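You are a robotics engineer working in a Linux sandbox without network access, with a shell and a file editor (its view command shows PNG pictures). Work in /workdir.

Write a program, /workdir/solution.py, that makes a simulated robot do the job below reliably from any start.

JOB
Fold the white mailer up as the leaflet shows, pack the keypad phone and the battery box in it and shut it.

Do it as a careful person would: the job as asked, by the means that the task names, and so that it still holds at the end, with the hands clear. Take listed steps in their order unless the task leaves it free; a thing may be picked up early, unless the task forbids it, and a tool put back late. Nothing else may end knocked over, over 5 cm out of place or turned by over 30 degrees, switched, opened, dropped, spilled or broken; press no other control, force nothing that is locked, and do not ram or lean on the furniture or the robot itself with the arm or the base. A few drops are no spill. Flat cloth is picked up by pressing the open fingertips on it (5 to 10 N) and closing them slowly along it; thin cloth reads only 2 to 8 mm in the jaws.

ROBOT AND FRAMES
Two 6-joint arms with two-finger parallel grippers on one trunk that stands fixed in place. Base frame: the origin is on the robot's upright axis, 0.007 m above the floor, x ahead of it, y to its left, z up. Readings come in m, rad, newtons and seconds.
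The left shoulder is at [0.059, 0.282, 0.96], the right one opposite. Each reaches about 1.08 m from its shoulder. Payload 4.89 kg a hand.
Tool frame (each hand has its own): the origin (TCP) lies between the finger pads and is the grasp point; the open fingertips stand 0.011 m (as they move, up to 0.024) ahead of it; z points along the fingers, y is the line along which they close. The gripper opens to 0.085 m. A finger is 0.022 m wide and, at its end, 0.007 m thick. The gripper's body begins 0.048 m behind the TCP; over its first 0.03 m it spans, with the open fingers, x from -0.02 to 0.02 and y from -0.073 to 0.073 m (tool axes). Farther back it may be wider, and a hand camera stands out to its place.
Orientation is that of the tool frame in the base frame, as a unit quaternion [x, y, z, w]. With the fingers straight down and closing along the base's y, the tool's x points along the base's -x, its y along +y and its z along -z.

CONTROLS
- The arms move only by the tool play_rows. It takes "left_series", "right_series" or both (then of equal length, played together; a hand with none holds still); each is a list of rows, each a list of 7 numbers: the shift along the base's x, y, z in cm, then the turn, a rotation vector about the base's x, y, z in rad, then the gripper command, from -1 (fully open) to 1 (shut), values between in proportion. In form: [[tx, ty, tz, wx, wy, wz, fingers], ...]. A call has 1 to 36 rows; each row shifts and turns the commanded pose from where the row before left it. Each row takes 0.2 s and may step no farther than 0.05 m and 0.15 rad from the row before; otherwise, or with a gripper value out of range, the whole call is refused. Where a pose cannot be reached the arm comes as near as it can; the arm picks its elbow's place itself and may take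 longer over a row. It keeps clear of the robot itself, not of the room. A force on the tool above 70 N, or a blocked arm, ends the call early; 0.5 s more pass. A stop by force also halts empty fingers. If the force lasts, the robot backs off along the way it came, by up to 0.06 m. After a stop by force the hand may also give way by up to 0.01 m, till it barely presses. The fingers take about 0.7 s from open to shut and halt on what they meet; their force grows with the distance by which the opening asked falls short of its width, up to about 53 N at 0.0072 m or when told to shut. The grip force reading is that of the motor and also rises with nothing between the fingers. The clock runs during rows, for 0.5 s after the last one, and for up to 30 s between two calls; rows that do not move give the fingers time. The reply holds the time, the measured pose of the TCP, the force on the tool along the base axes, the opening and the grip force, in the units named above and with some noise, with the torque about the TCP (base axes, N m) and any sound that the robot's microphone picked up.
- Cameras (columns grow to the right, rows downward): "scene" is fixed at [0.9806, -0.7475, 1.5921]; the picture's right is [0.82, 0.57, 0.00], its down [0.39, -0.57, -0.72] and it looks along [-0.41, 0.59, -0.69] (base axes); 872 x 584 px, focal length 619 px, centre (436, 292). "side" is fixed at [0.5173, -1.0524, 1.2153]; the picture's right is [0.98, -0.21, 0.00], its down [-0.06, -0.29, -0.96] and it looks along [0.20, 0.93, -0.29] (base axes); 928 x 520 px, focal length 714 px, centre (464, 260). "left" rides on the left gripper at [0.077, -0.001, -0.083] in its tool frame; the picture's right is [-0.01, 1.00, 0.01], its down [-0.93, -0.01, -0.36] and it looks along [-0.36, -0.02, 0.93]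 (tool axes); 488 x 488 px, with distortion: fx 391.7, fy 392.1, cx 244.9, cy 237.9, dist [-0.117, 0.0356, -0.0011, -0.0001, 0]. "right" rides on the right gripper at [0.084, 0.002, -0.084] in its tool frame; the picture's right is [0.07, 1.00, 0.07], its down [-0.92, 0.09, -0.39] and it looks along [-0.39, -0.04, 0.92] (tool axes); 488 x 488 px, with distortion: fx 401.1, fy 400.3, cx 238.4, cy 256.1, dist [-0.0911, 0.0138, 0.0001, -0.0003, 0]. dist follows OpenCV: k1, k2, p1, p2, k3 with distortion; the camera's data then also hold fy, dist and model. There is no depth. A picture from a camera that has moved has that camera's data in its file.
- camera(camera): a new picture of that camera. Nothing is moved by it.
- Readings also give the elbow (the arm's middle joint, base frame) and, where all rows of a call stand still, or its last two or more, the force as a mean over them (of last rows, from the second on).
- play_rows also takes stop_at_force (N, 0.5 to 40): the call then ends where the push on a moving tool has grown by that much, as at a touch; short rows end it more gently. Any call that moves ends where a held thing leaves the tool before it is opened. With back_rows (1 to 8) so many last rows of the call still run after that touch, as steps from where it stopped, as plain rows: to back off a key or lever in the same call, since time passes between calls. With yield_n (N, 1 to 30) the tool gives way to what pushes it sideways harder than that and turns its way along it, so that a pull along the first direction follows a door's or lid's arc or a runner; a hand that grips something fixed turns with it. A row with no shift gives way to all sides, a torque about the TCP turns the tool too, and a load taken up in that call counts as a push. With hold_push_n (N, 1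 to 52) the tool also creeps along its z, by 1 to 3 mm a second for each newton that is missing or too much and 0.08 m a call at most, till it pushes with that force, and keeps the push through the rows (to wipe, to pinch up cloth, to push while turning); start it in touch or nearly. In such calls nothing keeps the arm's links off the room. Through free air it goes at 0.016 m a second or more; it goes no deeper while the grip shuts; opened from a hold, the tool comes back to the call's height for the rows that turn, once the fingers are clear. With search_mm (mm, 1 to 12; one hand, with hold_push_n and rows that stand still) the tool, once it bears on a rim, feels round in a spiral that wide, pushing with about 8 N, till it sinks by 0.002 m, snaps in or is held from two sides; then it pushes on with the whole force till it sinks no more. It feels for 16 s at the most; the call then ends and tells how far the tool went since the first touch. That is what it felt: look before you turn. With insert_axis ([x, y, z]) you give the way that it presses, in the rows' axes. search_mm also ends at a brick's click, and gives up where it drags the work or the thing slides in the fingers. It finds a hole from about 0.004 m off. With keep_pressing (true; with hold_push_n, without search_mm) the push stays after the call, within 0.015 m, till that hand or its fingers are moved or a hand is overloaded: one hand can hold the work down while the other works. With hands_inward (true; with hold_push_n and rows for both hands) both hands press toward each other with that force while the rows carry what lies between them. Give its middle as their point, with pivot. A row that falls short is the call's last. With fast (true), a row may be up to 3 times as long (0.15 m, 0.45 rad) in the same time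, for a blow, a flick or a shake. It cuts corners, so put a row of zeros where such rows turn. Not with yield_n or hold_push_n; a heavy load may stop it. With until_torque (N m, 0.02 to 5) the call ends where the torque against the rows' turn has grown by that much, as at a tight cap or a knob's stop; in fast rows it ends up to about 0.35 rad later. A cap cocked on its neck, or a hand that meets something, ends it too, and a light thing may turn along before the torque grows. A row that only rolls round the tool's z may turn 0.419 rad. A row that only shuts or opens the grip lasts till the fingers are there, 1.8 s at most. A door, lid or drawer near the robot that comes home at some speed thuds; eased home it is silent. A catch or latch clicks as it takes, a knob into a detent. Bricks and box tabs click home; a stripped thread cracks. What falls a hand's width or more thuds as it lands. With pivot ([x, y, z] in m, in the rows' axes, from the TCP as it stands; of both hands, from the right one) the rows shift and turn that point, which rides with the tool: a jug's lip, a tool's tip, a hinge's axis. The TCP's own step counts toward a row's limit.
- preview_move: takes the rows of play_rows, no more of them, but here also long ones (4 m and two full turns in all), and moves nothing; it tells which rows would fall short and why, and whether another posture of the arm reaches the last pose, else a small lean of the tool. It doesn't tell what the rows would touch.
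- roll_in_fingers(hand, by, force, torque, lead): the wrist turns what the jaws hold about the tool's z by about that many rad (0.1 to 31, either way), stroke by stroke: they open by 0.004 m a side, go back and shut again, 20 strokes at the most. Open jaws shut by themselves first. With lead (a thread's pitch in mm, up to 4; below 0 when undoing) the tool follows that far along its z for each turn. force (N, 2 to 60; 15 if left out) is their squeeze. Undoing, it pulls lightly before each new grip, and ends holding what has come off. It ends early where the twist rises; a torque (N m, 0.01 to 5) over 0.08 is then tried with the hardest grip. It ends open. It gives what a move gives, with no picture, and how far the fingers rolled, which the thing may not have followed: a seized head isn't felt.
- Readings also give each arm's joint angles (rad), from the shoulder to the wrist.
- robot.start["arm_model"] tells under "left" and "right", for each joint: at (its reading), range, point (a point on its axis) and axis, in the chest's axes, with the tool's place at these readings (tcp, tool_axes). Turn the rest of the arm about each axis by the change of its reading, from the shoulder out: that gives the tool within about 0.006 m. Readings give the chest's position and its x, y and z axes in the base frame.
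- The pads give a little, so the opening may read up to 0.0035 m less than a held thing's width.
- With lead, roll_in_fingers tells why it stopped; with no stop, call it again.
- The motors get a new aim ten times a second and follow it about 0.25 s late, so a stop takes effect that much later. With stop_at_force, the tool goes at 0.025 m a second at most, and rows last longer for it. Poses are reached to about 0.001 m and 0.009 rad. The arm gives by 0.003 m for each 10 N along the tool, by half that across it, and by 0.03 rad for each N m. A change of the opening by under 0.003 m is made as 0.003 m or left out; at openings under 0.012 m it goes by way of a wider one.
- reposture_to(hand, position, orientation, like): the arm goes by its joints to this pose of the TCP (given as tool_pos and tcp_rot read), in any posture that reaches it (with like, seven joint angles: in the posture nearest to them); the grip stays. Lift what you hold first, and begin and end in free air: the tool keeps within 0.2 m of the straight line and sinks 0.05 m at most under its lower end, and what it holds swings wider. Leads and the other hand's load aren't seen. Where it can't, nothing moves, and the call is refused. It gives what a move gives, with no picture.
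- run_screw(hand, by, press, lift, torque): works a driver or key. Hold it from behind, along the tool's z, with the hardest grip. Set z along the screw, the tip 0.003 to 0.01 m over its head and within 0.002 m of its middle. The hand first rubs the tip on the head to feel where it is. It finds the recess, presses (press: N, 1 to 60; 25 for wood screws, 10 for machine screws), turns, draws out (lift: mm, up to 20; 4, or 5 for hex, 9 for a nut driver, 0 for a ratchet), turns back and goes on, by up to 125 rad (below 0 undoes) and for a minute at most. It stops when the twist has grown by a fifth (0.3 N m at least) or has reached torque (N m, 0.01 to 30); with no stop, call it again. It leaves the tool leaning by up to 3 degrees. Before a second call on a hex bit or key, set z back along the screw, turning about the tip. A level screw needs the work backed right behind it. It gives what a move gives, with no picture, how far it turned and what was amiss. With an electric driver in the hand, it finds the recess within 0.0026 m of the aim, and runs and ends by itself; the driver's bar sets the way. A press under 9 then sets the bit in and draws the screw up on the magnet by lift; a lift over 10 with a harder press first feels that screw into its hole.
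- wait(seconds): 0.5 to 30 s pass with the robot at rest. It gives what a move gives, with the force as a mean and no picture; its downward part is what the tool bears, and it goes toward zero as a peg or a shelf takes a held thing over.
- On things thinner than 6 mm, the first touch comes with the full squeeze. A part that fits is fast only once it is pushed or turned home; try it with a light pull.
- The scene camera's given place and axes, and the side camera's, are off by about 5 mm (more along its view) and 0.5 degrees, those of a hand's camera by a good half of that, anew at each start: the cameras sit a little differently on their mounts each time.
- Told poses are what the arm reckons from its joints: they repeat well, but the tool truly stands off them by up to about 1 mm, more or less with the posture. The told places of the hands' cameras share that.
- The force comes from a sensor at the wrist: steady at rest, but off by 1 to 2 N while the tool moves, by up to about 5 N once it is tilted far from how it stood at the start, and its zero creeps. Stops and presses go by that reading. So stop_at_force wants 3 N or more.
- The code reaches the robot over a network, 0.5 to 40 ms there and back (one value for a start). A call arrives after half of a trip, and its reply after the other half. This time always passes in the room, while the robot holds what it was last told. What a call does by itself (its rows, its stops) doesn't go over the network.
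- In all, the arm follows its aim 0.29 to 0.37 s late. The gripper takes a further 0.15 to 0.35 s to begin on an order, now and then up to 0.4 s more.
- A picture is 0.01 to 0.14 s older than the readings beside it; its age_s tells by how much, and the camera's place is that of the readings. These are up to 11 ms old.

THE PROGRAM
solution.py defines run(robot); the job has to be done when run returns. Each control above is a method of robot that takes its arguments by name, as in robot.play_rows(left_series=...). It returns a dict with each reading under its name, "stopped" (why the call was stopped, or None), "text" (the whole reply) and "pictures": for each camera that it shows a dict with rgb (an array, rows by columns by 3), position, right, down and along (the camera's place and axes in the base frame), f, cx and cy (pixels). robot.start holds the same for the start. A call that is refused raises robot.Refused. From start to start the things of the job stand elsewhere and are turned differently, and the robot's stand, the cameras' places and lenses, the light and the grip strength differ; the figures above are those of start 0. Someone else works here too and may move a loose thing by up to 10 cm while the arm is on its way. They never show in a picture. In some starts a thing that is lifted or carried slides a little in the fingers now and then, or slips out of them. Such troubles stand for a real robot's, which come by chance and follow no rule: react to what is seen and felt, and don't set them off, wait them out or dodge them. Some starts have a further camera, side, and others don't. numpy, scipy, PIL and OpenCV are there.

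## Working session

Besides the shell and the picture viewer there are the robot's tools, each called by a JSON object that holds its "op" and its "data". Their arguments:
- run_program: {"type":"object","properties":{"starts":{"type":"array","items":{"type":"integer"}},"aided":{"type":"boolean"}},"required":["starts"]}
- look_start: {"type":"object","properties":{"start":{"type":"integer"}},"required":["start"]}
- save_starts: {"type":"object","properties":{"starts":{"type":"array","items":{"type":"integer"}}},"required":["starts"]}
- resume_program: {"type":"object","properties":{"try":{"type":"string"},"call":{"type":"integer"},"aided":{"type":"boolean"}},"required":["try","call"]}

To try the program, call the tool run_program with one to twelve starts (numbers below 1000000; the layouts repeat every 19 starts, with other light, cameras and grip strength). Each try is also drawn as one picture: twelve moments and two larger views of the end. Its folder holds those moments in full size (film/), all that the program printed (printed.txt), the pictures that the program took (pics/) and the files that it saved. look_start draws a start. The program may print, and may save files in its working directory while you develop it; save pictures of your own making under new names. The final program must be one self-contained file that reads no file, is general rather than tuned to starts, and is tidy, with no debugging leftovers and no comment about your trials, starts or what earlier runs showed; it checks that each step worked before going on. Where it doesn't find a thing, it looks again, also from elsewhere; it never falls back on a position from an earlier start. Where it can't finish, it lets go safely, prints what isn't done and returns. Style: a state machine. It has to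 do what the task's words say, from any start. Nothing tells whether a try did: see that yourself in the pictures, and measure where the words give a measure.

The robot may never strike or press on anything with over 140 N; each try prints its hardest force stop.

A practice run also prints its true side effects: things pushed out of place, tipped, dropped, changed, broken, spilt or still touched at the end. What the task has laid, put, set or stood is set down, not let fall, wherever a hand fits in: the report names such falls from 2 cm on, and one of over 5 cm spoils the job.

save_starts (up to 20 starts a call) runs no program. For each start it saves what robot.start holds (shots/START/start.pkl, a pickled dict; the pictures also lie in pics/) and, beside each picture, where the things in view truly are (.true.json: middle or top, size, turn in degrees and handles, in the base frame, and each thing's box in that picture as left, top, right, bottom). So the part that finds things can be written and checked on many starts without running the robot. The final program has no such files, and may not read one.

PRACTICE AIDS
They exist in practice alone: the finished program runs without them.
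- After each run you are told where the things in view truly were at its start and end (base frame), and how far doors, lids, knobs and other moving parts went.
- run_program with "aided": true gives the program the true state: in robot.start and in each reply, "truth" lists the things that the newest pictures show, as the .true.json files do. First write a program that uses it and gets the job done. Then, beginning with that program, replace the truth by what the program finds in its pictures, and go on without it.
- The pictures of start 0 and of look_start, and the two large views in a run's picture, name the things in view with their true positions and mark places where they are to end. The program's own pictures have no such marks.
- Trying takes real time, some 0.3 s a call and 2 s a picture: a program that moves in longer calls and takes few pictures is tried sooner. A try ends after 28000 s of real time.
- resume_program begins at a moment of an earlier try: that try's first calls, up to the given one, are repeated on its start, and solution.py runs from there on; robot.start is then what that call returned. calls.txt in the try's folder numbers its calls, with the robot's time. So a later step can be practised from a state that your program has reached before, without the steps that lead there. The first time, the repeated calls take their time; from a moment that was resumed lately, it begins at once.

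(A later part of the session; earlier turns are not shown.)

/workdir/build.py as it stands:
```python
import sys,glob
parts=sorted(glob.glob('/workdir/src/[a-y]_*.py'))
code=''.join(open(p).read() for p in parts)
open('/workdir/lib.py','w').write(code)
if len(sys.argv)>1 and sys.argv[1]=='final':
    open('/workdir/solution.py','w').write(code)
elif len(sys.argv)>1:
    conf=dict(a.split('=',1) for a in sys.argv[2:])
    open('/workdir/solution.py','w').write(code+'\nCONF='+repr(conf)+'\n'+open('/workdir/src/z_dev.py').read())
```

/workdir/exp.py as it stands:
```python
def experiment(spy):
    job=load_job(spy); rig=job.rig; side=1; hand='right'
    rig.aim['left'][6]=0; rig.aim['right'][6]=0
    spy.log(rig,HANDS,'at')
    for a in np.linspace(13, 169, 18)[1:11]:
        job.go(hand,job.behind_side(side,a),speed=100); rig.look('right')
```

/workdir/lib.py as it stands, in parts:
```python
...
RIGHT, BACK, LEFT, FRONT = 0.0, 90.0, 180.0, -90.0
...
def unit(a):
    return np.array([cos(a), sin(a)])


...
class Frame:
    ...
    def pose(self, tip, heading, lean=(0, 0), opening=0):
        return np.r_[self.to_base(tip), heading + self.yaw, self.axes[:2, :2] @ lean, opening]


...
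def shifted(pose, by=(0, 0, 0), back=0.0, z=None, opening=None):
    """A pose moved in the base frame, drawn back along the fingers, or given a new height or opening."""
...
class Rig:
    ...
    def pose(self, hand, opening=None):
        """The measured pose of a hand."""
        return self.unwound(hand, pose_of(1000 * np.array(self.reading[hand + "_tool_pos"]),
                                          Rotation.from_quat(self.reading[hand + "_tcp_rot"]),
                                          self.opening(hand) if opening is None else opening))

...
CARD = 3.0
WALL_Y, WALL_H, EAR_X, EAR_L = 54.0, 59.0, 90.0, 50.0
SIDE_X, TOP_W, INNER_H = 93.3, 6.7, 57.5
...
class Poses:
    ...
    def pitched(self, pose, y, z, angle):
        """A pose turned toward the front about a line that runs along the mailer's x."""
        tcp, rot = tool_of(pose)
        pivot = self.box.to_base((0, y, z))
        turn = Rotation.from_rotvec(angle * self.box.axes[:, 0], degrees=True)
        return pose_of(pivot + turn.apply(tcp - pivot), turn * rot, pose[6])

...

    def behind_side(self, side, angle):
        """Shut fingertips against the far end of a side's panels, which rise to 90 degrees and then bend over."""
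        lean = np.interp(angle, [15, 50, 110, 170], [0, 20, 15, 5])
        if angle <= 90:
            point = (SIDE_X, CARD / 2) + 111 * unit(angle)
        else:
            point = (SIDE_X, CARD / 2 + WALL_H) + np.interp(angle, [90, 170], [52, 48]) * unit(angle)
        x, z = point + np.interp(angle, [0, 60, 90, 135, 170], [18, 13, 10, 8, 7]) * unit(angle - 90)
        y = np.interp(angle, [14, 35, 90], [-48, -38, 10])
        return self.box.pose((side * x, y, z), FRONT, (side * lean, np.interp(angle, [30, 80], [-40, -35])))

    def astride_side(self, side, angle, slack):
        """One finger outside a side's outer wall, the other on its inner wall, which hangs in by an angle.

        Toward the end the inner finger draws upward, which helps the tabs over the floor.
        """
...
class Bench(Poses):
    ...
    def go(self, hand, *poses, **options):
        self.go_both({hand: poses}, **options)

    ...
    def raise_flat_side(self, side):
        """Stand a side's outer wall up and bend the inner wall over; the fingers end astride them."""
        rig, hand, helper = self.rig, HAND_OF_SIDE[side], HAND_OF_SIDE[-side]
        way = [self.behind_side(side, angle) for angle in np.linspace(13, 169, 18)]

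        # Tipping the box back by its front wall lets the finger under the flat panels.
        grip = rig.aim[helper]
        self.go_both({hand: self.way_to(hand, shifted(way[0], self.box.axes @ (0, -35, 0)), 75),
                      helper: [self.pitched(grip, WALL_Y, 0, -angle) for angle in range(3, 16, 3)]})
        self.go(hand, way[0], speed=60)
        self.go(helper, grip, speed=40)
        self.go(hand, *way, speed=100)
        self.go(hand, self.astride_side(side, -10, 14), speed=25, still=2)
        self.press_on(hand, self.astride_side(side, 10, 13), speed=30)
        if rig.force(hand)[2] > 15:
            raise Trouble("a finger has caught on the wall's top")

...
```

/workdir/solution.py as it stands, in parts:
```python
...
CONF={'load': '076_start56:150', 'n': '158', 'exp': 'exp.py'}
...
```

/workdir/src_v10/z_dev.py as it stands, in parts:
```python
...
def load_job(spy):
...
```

View /workdir/v/o.png

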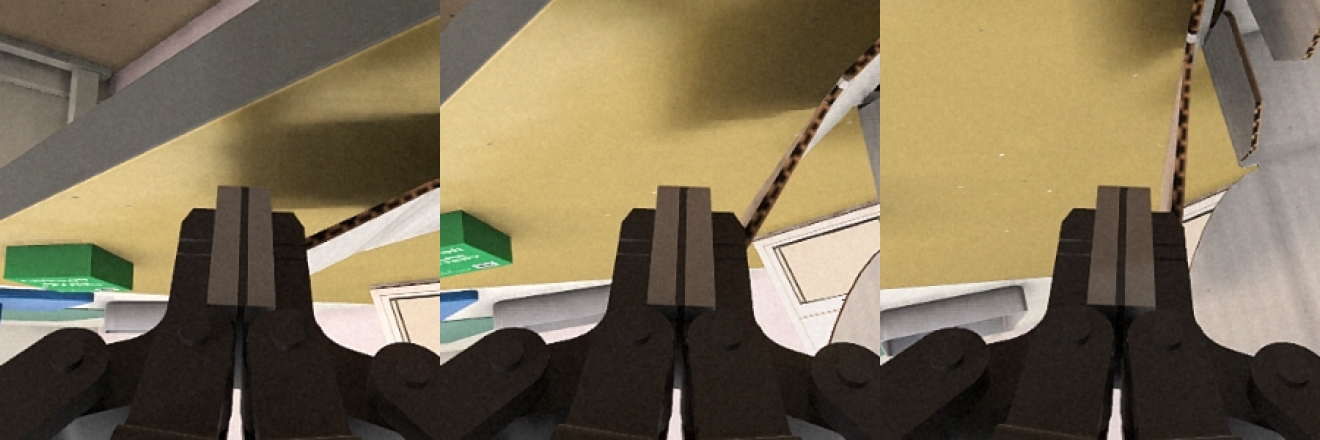

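```bash
cd /workdir && cat > /tmp/e.py <<'E'
import sys; sys.path.insert(0,'/workdir'); from ed import *
put('f','''
    def behind_side(self, side, angle):
        """Shut fingertips against the far end of a side's panels, which rise to 90 degrees and then bend over.

        They come from the front and soon lean outward, so that they bear on the card's face and not on its corner.
        """
        lean = np.interp(angle, [14, 46, 70, 110, 170], [0, 44, 30, 15, 5]), np.interp(angle, [20, 48, 90], [-40, -20, -35])
        if angle <= 90:
            point = (SIDE_X, CARD / 2) + 111 * unit(angle)
        else:
            point = (SIDE_X, CARD / 2 + WALL_H) + np.interp(angle, [90, 170], [52, 48]) * unit(angle)
        x, z = point + np.interp(angle, [0, 60, 90, 135, 170], [18, 13, 10, 8, 7]) * unit(angle - 90)
        y = np.interp(angle, [14, 50, 95], [-48, -32, 10])
        return self.box.pose((side * x, y, z), FRONT, (side * lean[0], lean[1]))
''')
E
python3 /tmp/e.py; sed -i "s/; rig.look('right')//; s/\[1:11\]/[1:]/" exp.py; python3 build.py dev load=076_start56:150 n=158 exp=exp.py
```

```text
(no output)
```

{"op": "resume_program", "data": {"try": "076_start56", "call": 158, "aided": true}}

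```text
start 56: the program ran to its end; ended at 402 s after 17 calls; force stops 0; side effects: mailer front is still touched; mailer right inner is still touched; picture: runs/078_start56/film.png
truly, at the start (base frame, m): white mailer middle [0.678, -0.005, 0.734], turned -23.0 degrees; keypad phone middle [0.376, 0.291, 0.74], turned -64.0 degrees; white mailer inside top [0.68, -0.001, 0.736], turned -23.0 degrees; battery box middle [0.762, -0.204, 0.742], turned 90.0 degrees; white mailer left lid wing middle [0.646, 0.188, 0.734], turned to 0.0 degrees (shut 90.0, open 0.0); white mailer left front ear middle [0.542, -0.037, 0.734], turned to -0.0 degrees (shut 90.0, open 0.0); white mailer tuck flap middle [0.772, 0.22, 0.734], turned to -0.0 degrees (shut 90.0, open 0.0); white mailer front wall middle [0.646, -0.082, 0.734], turned to 0.0 degrees (shut 90.0, open 0.0); light switch rocker middle [0.851, 0.603, 1.186], turned to 7.0 degrees (shut -7.0, open 7.0); white mailer lid middle [0.742, 0.148, 0.734], turned to -0.0 degrees (shut 90.0, open 0.0); white mailer left outer wall middle [0.565, 0.042, 0.734], turned to -0.0 degrees (shut 90.0, open 0.0); white mailer left back ear middle [0.605, 0.114, 0.734], turned to 0.0 degrees (shut 90.0, open 0.0); white mailer left wall top middle [0.534, 0.055, 0.734], turned to 0.0 degrees (shut 90.0, open 0.0); white mailer right front ear middle [0.752, -0.125, 0.734], turned to -0.0 degrees (shut 90.0, open 0.0); white mailer left inner wall middle [0.505, 0.067, 0.734], turned to 0.0 degrees (shut 90.0, open 0.0); leaflet middle [0.982, 0.232, 0.866], turned -57.0 degrees
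truly, at the end (base frame, m): white mailer middle [0.618, 0.119, 0.735], turned -98.0 degrees; keypad phone middle [0.376, 0.291, 0.74], turned -64.0 degrees; white mailer inside top [0.622, 0.119, 0.736], turned -98.0 degrees; battery box middle [0.762, -0.204, 0.742], turned 90.0 degrees; white mailer right inner wall middle [0.61, 0.062, 0.801], turned to 16.8 degrees (shut 90.0, open 0.0); white mailer right wall top middle [0.606, 0.031, 0.795], turned to 63.2 degrees (shut 90.0, open 0.0); white mailer left front ear middle [0.601, 0.212, 0.763], turned to 92.0 degrees (shut 90.0, open 0.0); white mailer front wall middle [0.565, 0.127, 0.764], turned to 89.8 degrees (shut 90.0, open 0.0); white mailer right outer wall middle [0.605, 0.027, 0.764], turned to 90.6 degrees (shut 90.0, open 0.0); white mailer right front ear middle [0.576, 0.037, 0.763], turned to 95.7 degrees (shut 90.0, open 0.0); white mailer right back ear middle [0.644, 0.028, 0.767], turned to 96.9 degrees (shut 90.0, open 0.0); white mailer right lid wing middle [0.683, 0.006, 0.843], turned to 1.1 degrees (shut 90.0, open 0.0); white mailer left back ear middle [0.668, 0.202, 0.767], turned to 93.5 degrees (shut 90.0, open 0.0); white mailer lid middle [0.698, 0.108, 0.843], turned to -0.3 degrees (shut 90.0, open 0.0); white mailer left outer wall middle [0.636, 0.241, 0.735], turned to 0.7 degrees (shut 90.0, open 0.0); white mailer back wall middle [0.679, 0.111, 0.763], turned to 76.4 degrees (shut 90.0, open 0.0)
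truly, parts that move: white mailer left lid wing turns from 90 (shut) to 0 (open) degrees: 0 at the start, 0 to 0.2 on the way, 0.2 at the end; white mailer left front ear turns from 90 (shut) to 0 (open) degrees: -0 at the start, -0 to 92.2 on the way, 92 at the end; white mailer tuck flap turns from 90 (shut) to 0 (open) degrees: -0 at the start, -0 to -0 on the way, -0 at the end; white mailer front wall turns from 90 (shut) to 0 (open) degrees: 0 at the start, 0 to 89.8 on the way, 89.8 at the end; light switch rocker turns from -7 (shut) to 7 (open) degrees: 7 at the start, 7 to 7 on the way, 7 at the end; white mailer lid turns from 90 (shut) to 0 (open) degrees: -0 at the start, -0.3 to 1.1 on the way, -0.3 at the end; white mailer left outer wall turns from 90 (shut) to 0 (open) degrees: -0 at the start, -0 to 0.9 on the way, 0.7 at the end; white mailer left back ear turns from 90 (shut) to 0 (open) degrees: 0 at the start, 0 to 94 on the way, 93.5 at the end
```

```bash
cd /workdir && ./lg | cut -c1-170
```

```text
/workdir/runs/078_start56
begin 07:18:34
#158 t385 at L(-45,-53,30) e(0,0,0) F(1,1,0) w3 R(205,-50,10) e(0,0,0) F(2,0,-1) box(-3,3,2 1/0) F=90 B=80 L=1 lfe=92 rfe=96 lbe=94 ro=6 lt=1 rt=2 ri=2
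#159 t386 experiment R(202,-45,28) e(0,-1,0) F(1,-1,-2) box(-3,4,3 2/1) lo=1 ro=13 rt=5 ri=4
#160 t388 experiment lF(2,3,2) R(196,-41,45) e(0,-1,-1) F(1,-2,-2) box(-3,6,3 2/1) F=89 ro=20 rt=6 ri=5
#161 t389 experiment lF(0,4,3) R(187,-38,61) e(0,-1,-1) F(0,-4,-2) box(-5,7,3 3/1) ro=28
#162 t390 experiment lF(-1,4,4) R(176,-34,76) e(0,-2,-2) F(0,-4,-2) box(-6,7,3 4/1) F=88 ro=36
#163 t391 experiment lF(1,7,5) R(162,-26,89) e(0,-2,-1) F(1,-5,-1) box(-8,10,4 6/1) ro=46
#164 t392 experiment lF(1,8,7) R(147,-18,99) e(0,-3,-1) F(2,-6,-1) box(-10,12,4 8/2) F=88 L=1 rbe=90 ro=55
#165 t393 experiment lF(1,9,9) R(129,-9,107) e(1,-3,0) F(4,-8,-1) box(-14,14,4 11/2) ro=64 rt=5 ri=4 rw=1
#166 t394 experiment lF(1,12,11) R(111,-1,111) e(1,-3,0) F(5,-9,0) box(-17,16,4 14/3) F=87 ro=74 rt=4 ri=3
#167 t395 experiment lF(0,13,11) R(99,6,114) e(1,-4,1) F(7,-10,2) box(-20,18,5 17/3) ro=78
#168 t396 experiment lF(0,14,10) R(91,6,115) e(2,-4,2) F(8,-12,6) box(-22,19,5 18/3) ro=82
#169 t397 experiment R(81,10,111) e(0,0,1) F(2,1,0) box(-3,3,2 1/0) F=89 B=76 L=-0 rbe=91 ro=91 rt=10 ri=9
#170 t398 experiment R(74,10,107) e(1,0,0) F(4,2,1) box(-3,2,2 0/0) F=90 rt=17 ri=13
#171 t399 experiment R(66,10,104) e(0,0,1) F(4,1,0) box(-2,1,2 0/0) rbe=92 rt=27
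#172 t400 experiment R(59,10,98) e(0,0,1) F(4,2,1) box(-2,2,2 0/0) rbe=92 rt=37
#173 t401 experiment R(55,10,92) e(1,0,1) F(3,2,1) rbe=94 rt=47
#174 t402 experiment R(51,10,85) e(0,0,1) F(3,1,1) rbe=95 rt=57
#175 t402 experiment R(48,10,77) e(0,0,1) F(3,1,1) box(-2,1,2 0/0) rbe=97 rt=63 ri=17
real 35 07:19:10
```

```bash
cd /workdir
cat > /tmp/e.py <<'E'
import sys; sys.path.insert(0,'/workdir'); from ed import *
put('f','''
    def behind_side(self, side, angle):
        """Shut fingertips against the far end of a side's panels, which rise to 90 degrees and then bend over.

        They reach well under the front edge, which would otherwise catch in the step behind the pad.
        """
        lean = np.interp(angle, [15, 50, 110, 170], [0, 20, 15, 5])
        if angle <= 90:
            point = (SIDE_X, CARD / 2) + 111 * unit(angle)
        else:
            point = (SIDE_X, CARD / 2 + WALL_H) + np.interp(angle, [90, 170], [52, 48]) * unit(angle)
        x, z = point + np.interp(angle, [0, 60, 90, 135, 170], [18, 13, 10, 8, 7]) * unit(angle - 90)
        y = np.interp(angle, [14, 35, 90], [-41, -35, 10])
        return self.box.pose((side * x, y, z), FRONT, (side * lean, np.interp(angle, [30, 80], [-40, -35])))
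''')
sub('g','range(3, 16, 3)','range(3, 19, 3)')
E
python3 /tmp/e.py; cat > exp.py <<'E'
def experiment(spy):
    job=load_job(spy); rig=job.rig; side=1; hand='right'
    rig.aim['left'][6]=0; rig.aim['right'][6]=0; grip=rig.aim['left']
    way=[shifted(job.behind_side(side,a),job.box.axes@(float(CONF['dx']),float(CONF['dy']),0)) for a in np.linspace(13, 169, 18)]
    job.go('left',*[job.pitched(grip, WALL_Y, 0, -angle) for angle in range(3, 19, 3)])
    job.go(hand,way[0],speed=60); job.go('left',grip,speed=40)
    for p in way[1:10]: job.go(hand,p,speed=100)
E
python3 build.py dev load=076_start56:150 n=158 exp=exp.py dx=0 dy=0
```

```text
(no output)
```

{"op": "resume_program", "data": {"try": "076_start56", "call": 158, "aided": true}}

```text
start 56: the program ran to its end; ended at 399 s after 12 calls; force stops 0; side effects: mailer front is still touched; mailer right inner is still touched; picture: runs/079_start56/film.png
truly, at the start (base frame, m): white mailer middle [0.678, -0.005, 0.734], turned -23.0 degrees; keypad phone middle [0.376, 0.291, 0.74], turned -64.0 degrees; white mailer inside top [0.68, -0.001, 0.736], turned -23.0 degrees; battery box middle [0.762, -0.204, 0.742], turned 90.0 degrees; white mailer left lid wing middle [0.646, 0.188, 0.734], turned to 0.0 degrees (shut 90.0, open 0.0); white mailer left front ear middle [0.542, -0.037, 0.734], turned to -0.0 degrees (shut 90.0, open 0.0); white mailer tuck flap middle [0.772, 0.22, 0.734], turned to -0.0 degrees (shut 90.0, open 0.0); white mailer front wall middle [0.646, -0.082, 0.734], turned to 0.0 degrees (shut 90.0, open 0.0); light switch rocker middle [0.851, 0.603, 1.186], turned to 7.0 degrees (shut -7.0, open 7.0); white mailer lid middle [0.742, 0.148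, 0.734], turned to -0.0 degrees (shut 90.0, open 0.0); white mailer left outer wall middle [0.565, 0.042, 0.734], turned to -0.0 degrees (shut 90.0, open 0.0); white mailer left back ear middle [0.605, 0.114, 0.734], turned to 0.0 degrees (shut 90.0, open 0.0); white mailer left wall top middle [0.534, 0.055, 0.734], turned to 0.0 degrees (shut 90.0, open 0.0); white mailer right front ear middle [0.752, -0.125, 0.734], turned to -0.0 degrees (shut 90.0, open 0.0); white mailer left inner wall middle [0.505, 0.067, 0.734], turned to 0.0 degrees (shut 90.0, open 0.0); leaflet middle [0.982, 0.232, 0.866], turned -57.0 degrees
truly, at the end (base frame, m): white mailer middle [0.619, 0.119, 0.735], turned -98.0 degrees; keypad phone middle [0.376, 0.291, 0.74], turned -64.0 degrees; white mailer inside top [0.623, 0.119, 0.736], turned -98.0 degrees; battery box middle [0.762, -0.204, 0.742], turned 90.0 degrees; white mailer right inner wall middle [0.606, 0.027, 0.829], turned to 5.4 degrees (shut 90.0, open 0.0); white mailer left front ear middle [0.601, 0.212, 0.763], turned to 92.2 degrees (shut 90.0, open 0.0); white mailer front wall middle [0.565, 0.127, 0.764], turned to 89.8 degrees (shut 90.0, open 0.0); white mailer right wall top middle [0.606, 0.023, 0.797], turned to 6.1 degrees (shut 90.0, open 0.0); white mailer right lid wing middle [0.679, 0.007, 0.845], turned to 1.4 degrees (shut 90.0, open 0.0); white mailer left back ear middle [0.667, 0.202, 0.767], turned to 94.0 degrees (shut 90.0, open 0.0); white mailer right outer wall middle [0.606, 0.025, 0.765], turned to 86.1 degrees (shut 90.0, open 0.0); white mailer left outer wall middle [0.636, 0.241, 0.735], turned to 0.7 degrees (shut 90.0, open 0.0); white mailer right front ear middle [0.577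, 0.037, 0.763], turned to 95.7 degrees (shut 90.0, open 0.0); white mailer right back ear middle [0.643, 0.025, 0.767], turned to 90.0 degrees (shut 90.0, open 0.0); white mailer back wall middle [0.678, 0.111, 0.764], turned to 78.5 degrees (shut 90.0, open 0.0); white mailer left wall top middle [0.64, 0.274, 0.735], turned to 1.2 degrees (shut 90.0, open 0.0)
truly, parts that move: white mailer left lid wing turns from 90 (shut) to 0 (open) degrees: 0 at the start, 0 to 0.2 on the way, 0.2 at the end; white mailer left front ear turns from 90 (shut) to 0 (open) degrees: -0 at the start, -0 to 92.2 on the way, 92.2 at the end; white mailer tuck flap turns from 90 (shut) to 0 (open) degrees: -0 at the start, -0 to -0 on the way, -0 at the end; white mailer front wall turns from 90 (shut) to 0 (open) degrees: 0 at the start, 0 to 90.4 on the way, 89.8 at the end; light switch rocker turns from -7 (shut) to 7 (open) degrees: 7 at the start, 7 to 7 on the way, 7 at the end; white mailer lid turns from 90 (shut) to 0 (open) degrees: -0 at the start, -0 to 1.1 on the way, 0.9 at the end; white mailer left outer wall turns from 90 (shut) to 0 (open) degrees: -0 at the start, -0 to 0.7 on the way, 0.7 at the end; white mailer left back ear turns from 90 (shut) to 0 (open) degrees: 0 at the start, 0 to 94 on the way, 94 at the end
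```

```bash
cd /workdir && ./lg | cut -c1-170
```

```text
/workdir/runs/079_start56
begin 07:23:15
#159 t387 experiment L(-45,-40,61) e(0,-1,0) F(1,0,-2) w3 box(-2,4,18 0/17) F=90 B=79 L=1 lfe=92 rfe=96 lbe=94 ro=1 lt=1 rt=1 ri=1
#160 t388 experiment R(205,-41,10) e(-1,0,0) F(2,1,0)
#161 t390 experiment L(-45,-53,30) e(0,0,1) F(1,3,1) w3 box(-3,3,2 1/0) F=90 lo=1 ro=10 rt=4 ri=3
#162 t391 experiment R(202,-39,28) e(0,0,0) F(2,-1,-2) box(-3,4,2 1/1) ro=16 rt=7 ri=6
#163 t392 experiment lF(2,3,2) R(196,-36,46) e(0,0,0) F(2,-1,-2) box(-3,4,3 2/1) rbe=90 ro=25
#164 t392 experiment R(188,-30,63) e(0,0,0) F(3,1,0) box(-3,2,2 1/0) ro=36 rt=8 ri=7
#165 t394 experiment R(176,-22,78) e(0,1,0) F(2,1,0) box(-2,2,2 0/0) ro=44 rw=1
#166 t395 experiment R(162,-15,90) e(0,0,1) F(3,1,0) ro=52
#167 t396 experiment R(146,-8,100) e(0,0,0) F(2,1,-1) ro=61 rt=7 ri=6
#168 t397 experiment R(129,0,107) e(0,0,0) F(3,1,0) ro=70
#169 t398 experiment R(111,8,112) e(0,1,0) F(2,1,0) ro=80 rt=6 ri=6
#170 t399 experiment R(98,11,113) e(0,1,0) F(2,1,0) ro=86
real 28 07:23:43
```

```bash
cd /workdir && cp -r src src_v11 && wc -l src/*
```

```text
   248 src/a_core.py
   140 src/b_model.py
   292 src/c_vision.py
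   118 src/d_table.py
   146 src/e_plan.py
   130 src/f_poses.py
   395 src/g_bench.py
   432 src/h_steps.py
   125 src/z_dev.py
  2026 total
```

```bash
cd /workdir && cat src/h_steps.py
```

```text
# ---------------------------------------------------------------- the job

Stage = namedtuple("Stage", "state side least")


def stages_led_by(lead):
    """The leaflet's steps: the state, the side that works, and the least angles (or count) that it must leave."""
    def ears(side):
        return {("front ear", side): 83, ("back ear", side): 83}

    return [Stage("lift_front", lead, {"front": 20}),
            Stage("raise_back", lead, {"back": 17}),
            Stage("fold_front", -lead, {"front": 79}),
            Stage("fold_back", lead, {"back": 79}),
            *(Stage("fold_ears", side, ears(side)) for side in (-lead, lead)),
            *(Stage("roll_side", side, {("outer", side): 80}) for side in (lead, -lead)),
            *(Stage("pack", 0, {"packed": count}) for count in (1, 2)),
            *(Stage("fold_wing", side, {("wing", side): 85}) for side in (-lead, lead)),
            Stage("fold_flap", lead, {"flap": 42}),
            Stage("tuck_flap", lead, {"lid": 72}),
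            Stage("press_lid", lead, {"lid": 77})]


class Job(Bench):
    """The state machine: each state is a method that returns the name of the next, or None at the end."""

    MOST_RECOVERIES, MOST_PLANS = 6, 10

    def __init__(self, robot):
        super().__init__(robot)
        self.state = "survey"
        self.visits = Counter()
        self.stages = []
        self.legs = []
        self.in_the_way = []
        self.cleared = []

    @property
    def side(self):
        return self.stages[0].side

    def advance(self):
        self.visits[self.state] += 1
        try:
            self.state = getattr(self, self.state)()
        except (Trouble, self.rig.robot.Refused) as trouble:
            print(f"{self.state}: {trouble}")
            self.state = "recover" if self.visits["recover"] < self.MOST_RECOVERIES else "give_up"

    def stage_is_done(self):
        reached = {**self.folds, "packed": len(self.packed)}
        return all(reached[name] >= least for name, least in self.stages[0].least.items())

    # ---- between the stages

    def check(self):
        """Go on to the next stage if the last look bears this one out."""
        if not self.stage_is_done():
            raise Trouble(f"{self.stages[0].state} did not take")
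        self.stages.pop(0)
        self.visits.clear()
        return self.stages[0].state if self.stages else "finish"

    def recover(self):
        """Let go, look at the work with both hands' cameras, and take the stage up again."""
        self.withdraw()
        if not self.stages:
            self.rest(*HANDS)
            return "survey"
        for side in sorted((-1, 1), key=lambda side: -self.rig.aim[HAND_OF_SIDE[side]][2]):
            self.step_aside(side, clearance=240)
        loose = ("floor", "front", "back") if self.folds["back"] < 45 else ("lid",)
        self.observe(*self.stages[0].least, *loose)
        return "check" if self.stage_is_done() else self.stages[0].state

    def give_up(self):
        self.withdraw()
        with contextlib.suppress(Trouble):
            self.rest(*HANDS)
        print("Not done:", ", ".join(stage.state.replace("_", " ") for stage in self.stages or stages_led_by(1)))

    def finish(self):
        print("The mailer is folded, packed and shut.")

    # ---- getting the flat blank into place

    def survey(self):
        """Find the flat blank, the table and the things to pack."""
        def spot_blank(views):
            heights = self.rig.shoulder_height - np.arange(120, 340, 50)
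            blank, support = max((find_blank(view, heights) for view in views), key=lambda found: found[1])
            if support > 0.5:
                self.box = blank
            return support > 0.5

        spotted = spot_blank(self.fixed_views())
        views = [self.overview(hand, self.box.to_base((*BLANK_MIDDLE, 0))) for hand in HANDS]
        self.rest(*HANDS)
        views += self.fixed_views()
        if not spotted and not spot_blank(views):
            raise Trouble("the flat mailer is not to be seen")
        self.box, _, support = fit_mailer(views, self.box, {}, reaches=(25, 16, 8, 4, 2), height=True,
                                          cameras=self.rig.cameras.values())
        if support < 0.5:
            raise Trouble("the cameras do not agree on the flat mailer")
        for view in views:
            view.learn_colours(self.box)
        self.table = Table(views, self.box)
        views = [self.view_table(side) for side in (-1, 1)] + views
        self.table = Table(views, self.box)
        for name in set(ITEM_LENGTHS) - self.note_items(views):
            self.locate(name)
        return "plan"

    def plan(self):
        """Choose the next move that brings the blank to where both arms can fold it."""
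        movable = [name for name in self.items if name not in self.cleared]
        self.in_the_way, self.legs = plan_slide(self.box, self.table, self.items, movable, self.rig.arm_base)
        if self.in_the_way:
            return "make_room"
        if not self.legs or self.visits["plan"] > self.MOST_PLANS:
            return "measure"
        return "drag_blank" if self.legs[0][0] is None else "slide_blank"

    def make_room(self):
        name = self.in_the_way[0]
        frames = [self.box] + [frame for _, leg in self.legs for frame in leg]
        self.rest(*HANDS)
        self.shift_item(name, covered(ELBOW_ROOM, frames))
        self.cleared.append(name)
        return "plan"

    def drag_blank(self):
        start, end = (frame.to_base((*BLANK_MIDDLE, CARD)) for frame in (self.box, self.legs[0][1][-1]))
        hand = self.drag(start, end, 10)
        self.box = self.legs[0][1][-1]
        self.look_at(hand, end, 420)
        self.observe()
        return "plan"

    def slide_blank(self):
        """Cage the blank between both hands' fingertips and take it along the plan's first leg."""
        rig, (cage, frames) = self.rig, self.legs[0]

        def caging(side, frame, slack, lift):
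            pose = frame.pose((*(side * cage * (CAGE_CORNER + slack)), 0), headings[side])
            pose = rig.within_reach(HAND_OF_SIDE[side], pose)
            return shifted(pose, z=tops[side] + sole(pose) + lift)

        def twist(side, heading):
            spots = [frame.pose((*(side * cage * CAGE_CORNER), 0), heading) for frame in frames]
            return max(abs(wrap(spot[3] - rig.easy_heading(HAND_OF_SIDE[side], spot))) for spot in spots)

        def both(way, **options):
            self.go_both({hand: way(side) for side, hand in HAND_OF_SIDE.items()}, **options)

        headings = {side: min((FRONT, BACK), key=lambda heading: twist(side, heading)) for side in (-1, 1)}
        tops = dict.fromkeys((-1, 1), self.box.origin[2])
        loose, tight = (7, 14), (0.8, 0.6)
        both(lambda side: self.way_to(HAND_OF_SIDE[side], caging(side, self.box, loose, 75), 75), still=1)
        if self.observe() > 10:
            return "plan"
        both(lambda side: [caging(side, self.box, loose, 14)])
        for side, hand in HAND_OF_SIDE.items():
            tops[side] = self.feel_top(hand, rig.aim[hand])

        # The fingertips brush the table so as not to ride over the card, and go slowly so as not to judder.
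        both(lambda side: [caging(side, self.box, slack, -0.3) for slack in (loose, tight)], speed=25)
        both(lambda side: [caging(side, frame, tight, -0.3) for frame in frames], speed=32)
        both(lambda side: [caging(side, frames[-1], (5, 5), lift) for lift in (1, 120)], still=1)
        self.box = frames[-1]
        self.observe()
        return "plan"

    def measure(self):
        """Fix the table's height by touch, and the blank's place and the cameras' mounts from close views."""
        rig, middle = self.rig, self.box.to_base((0, 30, 0))
        place = Places(*self.box.origin[:2], self.box.yaw, self.table, rig.arm_base)
        lead = min((-1, 1), key=place.strain)
        hand = HAND_OF_SIDE[lead]
        probe = rig.within_reach(hand, self.box.pose((0, 15, 15), FRONT))
        self.rest(OTHER[hand])
        self.go(hand, *self.way_to(hand, probe, 90))
        top = self.feel_top(hand, probe) - CARD
        views = []
        for hand in (hand, OTHER[hand]):
            views += [self.look_at(hand, middle, *stance) for stance in ((300, -75), (300, 75), (400, 0, 20))]
            self.rest(hand)
        self.box, _, support = fit_mailer(views + self.fixed_views(), Frame(*self.box.origin[:2], top, self.box.yaw), {},
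                                          reaches=(10, 6, 3, 2, 2), cameras=rig.cameras.values())
        if support < 0.7:
            raise Trouble("the flat mailer is not where it was")
        self.stages = stages_led_by(lead)
        self.visits.clear()
        return self.stages[0].state

    # ---- front and back wall

    def lift_front(self):
        """Lift the front wall off the table by the friction of a fingertip pressed against its edge."""
        side, hand = self.side, HAND_OF_SIDE[self.side]
        self.step_aside(-1, 1)
        self.observe()
        start = max(self.folds["front"], 0)

        def at(angle, squeeze):
            return self.at_front_edge(side, angle, squeeze, WALL_H * sin(start))

        above = shifted(at(start, -6), (0, 0, 10))
        self.go(hand, *self.way_to(hand, above, 90))
        level = self.feel_top(hand, above) - 1.2
        self.hold(-side, 0, 20, lean=30, force=48, turn=70)
        self.go(hand, shifted(above, z=level), shifted(at(start, 6.5), z=level), speed=14, still=2)
        self.go(hand, *(at(angle, 6.5) for angle in np.arange(start + 4, 73, 4)), speed=30, still=2)
        self.go(hand, shifted(self.rig.aim[hand], self.box.axes @ (0, -50, 0)), speed=70)
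        self.let_go(-side)
        self.step_aside(-1, 1)
        self.folds["front"] = 30
        self.observe("front")
        return "check"

    def raise_back(self):
        """With the back wall held flat, swing the floor up by the front wall, which breaks the back crease."""
        side, hand, front = self.side, HAND_OF_SIDE[self.side], self.folds["front"]
        self.hold(-side, 30, 92, lean=15, turn=70)
        way = [self.pushing(FRONT, side * 40, (-WALL_Y, CARD / 2) + 2 * WALL_Y * unit(angle),
                            angle + np.interp(angle, [0, 6, 66], [22, front, front + 10]), 48, 35, side * 22)
               for angle in range(0, 67, 6)]
        self.go(hand, *self.way_to(hand, shifted(way[0], self.box.axes @ (0, -32, 0)), 70))
        self.go(hand, *way, speed=100, still=10)
        self.go(hand, *way[-2:3:-1], shifted(way[4], self.box.axes @ (0, -30, 0)), speed=100)
        self.let_go(-side)
        self.step_aside(-side, clearance=130)
        self.hold_floor(side)
        self.folds["back"] = 26
        self.observe("front", "back")
        return "check"

    def fold_front(self):
        """Bend the front wall so far past upright that it springs back to upright."""
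        side, hand = self.side, HAND_OF_SIDE[self.side]
        self.hold_floor(-side)
        way = [self.pushing(FRONT, side * 45, (WALL_Y, CARD / 2), angle, 50, np.interp(angle, [30, 130], [35, 10]), side * 8)
               for angle in np.linspace(21, 148, 11)]
        self.go(hand, *self.way_to(hand, shifted(way[0], self.box.axes @ (0, -32, 0)), 90))
        self.go(hand, *way[:-3], speed=60)
        self.go(hand, *way[-3:], speed=18)
        self.rig.wait(6)
        self.go(hand, *way[-2:2:-1], speed=110)
        self.step_aside(side, clearance=120)
        self.folds["front"] = 84
        self.observe("front")
        return "check"

    def fold_back(self):
        """Raise the lid by its flap, then slide down behind it and bend the back wall far past upright."""
        side, hand = self.side, HAND_OF_SIDE[self.side]

        def behind(angle, radius):
            return self.pushing(BACK, -side * 10, (WALL_Y, CARD / 2), angle, radius, 0, side * 8)

        self.hold(-side, 137, -12, lean=32, force=37, turn=90)
        self.let_go(side)
        self.step_aside(side, clearance=120)
        rising = [self.under_flap(side, angle) for angle in range(10, 131, 10)]
        self.go(hand, shifted(rising[0], self.box.axes @ (side * 110, 0, 0)), rising[0])
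        self.go(hand, *rising)
        self.go(hand, behind(138, 150), behind(141, 100), behind(144, 52), behind(148, 50), speed=110)
        self.rig.wait(6)
        self.go(hand, behind(140, 52), behind(135, 170), *rising[:4:-1])
        self.go(hand, shifted(self.rig.aim[hand], self.box.axes @ (side * 130, 0, 0)), self.aside(side), still=1)
        self.let_go(-side)
        self.step_aside(-side)
        self.folds.update(floor=0, back=83)
        self.observe("front", "back")
        return "check"

    # ---- ears and side walls

    def fold_ears(self):
        side, hand = self.side, HAND_OF_SIDE[self.side]
        self.hold(-side, 38, -6, turn=90)
        for wall, start in (("back", -15), ("front", -30)):
            way = [self.behind_ear(wall, side, angle) for angle in range(start, 166, 15)]
            self.go(hand, *self.way_to(hand, shifted(way[0], self.box.axes @ (side * 40, 0, 3)), 75))
            self.go(hand, *way, speed=70)
            self.rig.wait(4)
            self.go(hand, *way[-2:-9:-1], speed=100)
            self.go(hand, shifted(way[-8], self.box.axes @ (side * 60, 0, 30)))
            self.folds[wall + " ear", side] = 93
        self.let_go(-side)
        self.step_aside(-1, 1)
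        self.observe("front", "back", ("front ear", side), ("back ear", side))
        return "check"

    def roll_side(self):
        """Raise a side's panels, roll the inner wall over the ears, and press its tabs into their slots."""
        rig, side, hand = self.rig, self.side, HAND_OF_SIDE[self.side]
        first = not self.is_rolled(-side)
        self.grip_front(-side)
        if first:
            self.square_back_wall(side)
        if self.folds["inner", side] > 25:
            self.raise_sprung_side(side)
        else:
            self.raise_flat_side(side)

        rig.clicks = 0
        way = [self.astride_side(side, angle, 0) for angle in (30, 50, 65, 75, 83, 90)]
        pinch = shifted(way[-1], opening=6)
        self.press_on(hand, *way[:2], speed=30)
        for pose in way[2:-1]:
            self.press_on(hand, pose, speed=30)
        self.press_on(hand, pinch, speed=30, still=2)
        if not 2.4 * CARD < rig.opening(hand) < 4.3 * CARD:
            raise Trouble("the fingers have not shut on the wall's three layers")

        # The palm presses on the wall's top while the fingers keep the inner wall over the slots.
        self.press_on(hand, shifted(pinch, z=self.box.origin[2] - 10), speed=20, still=2)
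        self.folds.update(side_folds(side, 90, 180), front=90, back=90)
        self.release(-side)
        if not rig.clicks:
            self.step_aside(-side)
            self.square_back_wall(-side)
            self.step_aside(-side)
        if rig.clicks and self.folds["lid"] > -10:
            self.bend_lid_back(-side)
        self.press_on(hand, shifted(pinch, z=self.box.origin[2] + 11), speed=60)
        self.release(side, lift=70)
        self.step_aside(-1, 1)
        if not rig.clicks:
            raise Trouble("the tabs did not click home")
        if not first:
            self.level_wall_top(-side)
        self.observe("lid", ("outer", side))
        return "check"

    # ---- packing

    def pack(self):
        """Lay the next thing lengthwise in the middle of the box."""
        name = next(name for name in ITEM_LENGTHS if name not in self.packed)
        side, heading, lean = grasp = self.get_at(name)
        hand = HAND_OF_SIDE[side]
        self.step_aside(-side, clearance=240)
        self.pick(name, grasp)

        def at(x, y, z):
            return self.box.pose((x, y - 2.5, z), FRONT + side * 90, (side * lean * cos(heading), 0), self.rig.aim[hand][6])

        way = self.way_in(side, self.items[name])
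        self.observe()
        self.carry(*(at(*point, CARRY_LIFT + 5) for point in way), at(*way[-1], 85), at(0, 0, 85), still=1)
        slid = np.clip(self.off_centre(hand, name) @ self.box.axes[:, 0], -25, 25)
        self.carry(at(-slid, 0, 85), at(-slid, 0, 50))
        self.set_down(19)
        self.step_aside(side)
        self.observe("lid")
        return "check"

    # ---- the lid

    def fold_wing(self):
        """While the other hand steadies the lid, bend a wing so far in that it springs back to square."""
        side, hand = self.side, HAND_OF_SIDE[self.side]
        self.grip_flap(-side, 63)
        way = [self.behind_wing(side, angle, self.folds["lid"]) for angle in range(-15, 166, 15)]
        self.go(hand, *(shifted(way[0], self.box.axes @ (side * x, 12, 0)) for x in (70, 0)), still=1)
        self.go(hand, *way, speed=65)
        self.rig.wait(4)
        self.go(hand, *way[-2:4:-1], speed=100)
        self.go(hand, shifted(way[5], self.box.axes @ (side * 60, 0, 0)), self.aside(side))
        self.release_flap(-side, 63)
        self.folds["wing", side] = 93
        self.observe("lid", ("wing", side))
        return "check"

    def fold_flap(self):
        """Pinch the flap and turn it against the lid, which leans back meanwhile."""
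        side, hand = self.side, HAND_OF_SIDE[self.side]
        self.hold_rim(-side)
        self.grip_flap(side, 44)
        for angles in np.linspace((self.folds["lid"], self.folds["flap"]), (-48, 96), 4)[1:]:
            self.press_on(hand, self.astride_flap(side, 44, 0, *angles), speed=40)
        self.rig.wait(5)
        self.press_on(hand, *(self.astride_flap(side, 44, 0, *angles) for angles in ((-30, 70), (-15, 54))), speed=60)
        self.release_flap(side, 44)
        self.folds.update(lid=-20, flap=54)
        self.observe("lid", "flap")
        return "check"

    def tuck_flap(self):
        """Bring the lid down between two fingers, the front one curling the flap in behind the front wall."""
        side, hand = self.side, HAND_OF_SIDE[self.side]
        self.hold_rim(-side)
        way = [self.astride_lid(side, lid, flap, -8, widest=0)
               for lid, flap in np.linspace((self.folds["lid"], self.folds["flap"]), (10, 63), 4)]
        self.go(hand, *self.way_to(hand, shifted(way[0], self.box.axes @ (0, 14, 0)), 235))
        self.go(hand, *way, speed=50)
        self.go(hand, self.astride_lid(side, 10, 63, -8, 30), speed=25, still=1)
        for lid, flap, lean, slack in ((20, 68, -5, 20), (30, 78, 0, 10), (38, 92, 5, 3), (43, 108, 9, 0),
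                                       (48, 123, 13, 0), (58, 124, 19, 0), (68, 120, 24, 0)):
            self.press_on(hand, self.astride_lid(side, lid, flap, lean, slack), speed=25)
        for lid, opening, lean in ((76, 48, 8), (80, 70, 3), (89, 70, -3)):
            self.press_on(hand, self.on_lid(side, lid, 64, opening, lean), speed=20)
        self.go(hand, shifted(self.rig.aim[hand], (0, 0, 70)), speed=80)
        self.let_go(-side)
        self.step_aside(-1, 1)
        self.folds.update(lid=88, flap=90)
        self.observe("lid", "flap")
        return "check"

    def press_lid(self):
        side, hand = self.side, HAND_OF_SIDE[self.side]
        home = self.on_lid(side, 90, 92, 0, 0)
        self.go(hand, *self.way_to(hand, shifted(home, (0, 0, 30)), 130), still=1)
        self.go(hand, shifted(home, (0, 0, -8)), speed=30)
        self.rig.wait(3)
        if self.rig.pose(hand)[2] > home[2]:
            raise Trouble("the lid does not go down flush")
        self.step_aside(side)
        self.folds.update(lid=91, flap=86)
        self.observe("lid")
        return "check"


def run(robot):
    job = Job(robot)
    while job.state:
        job.advance()
```

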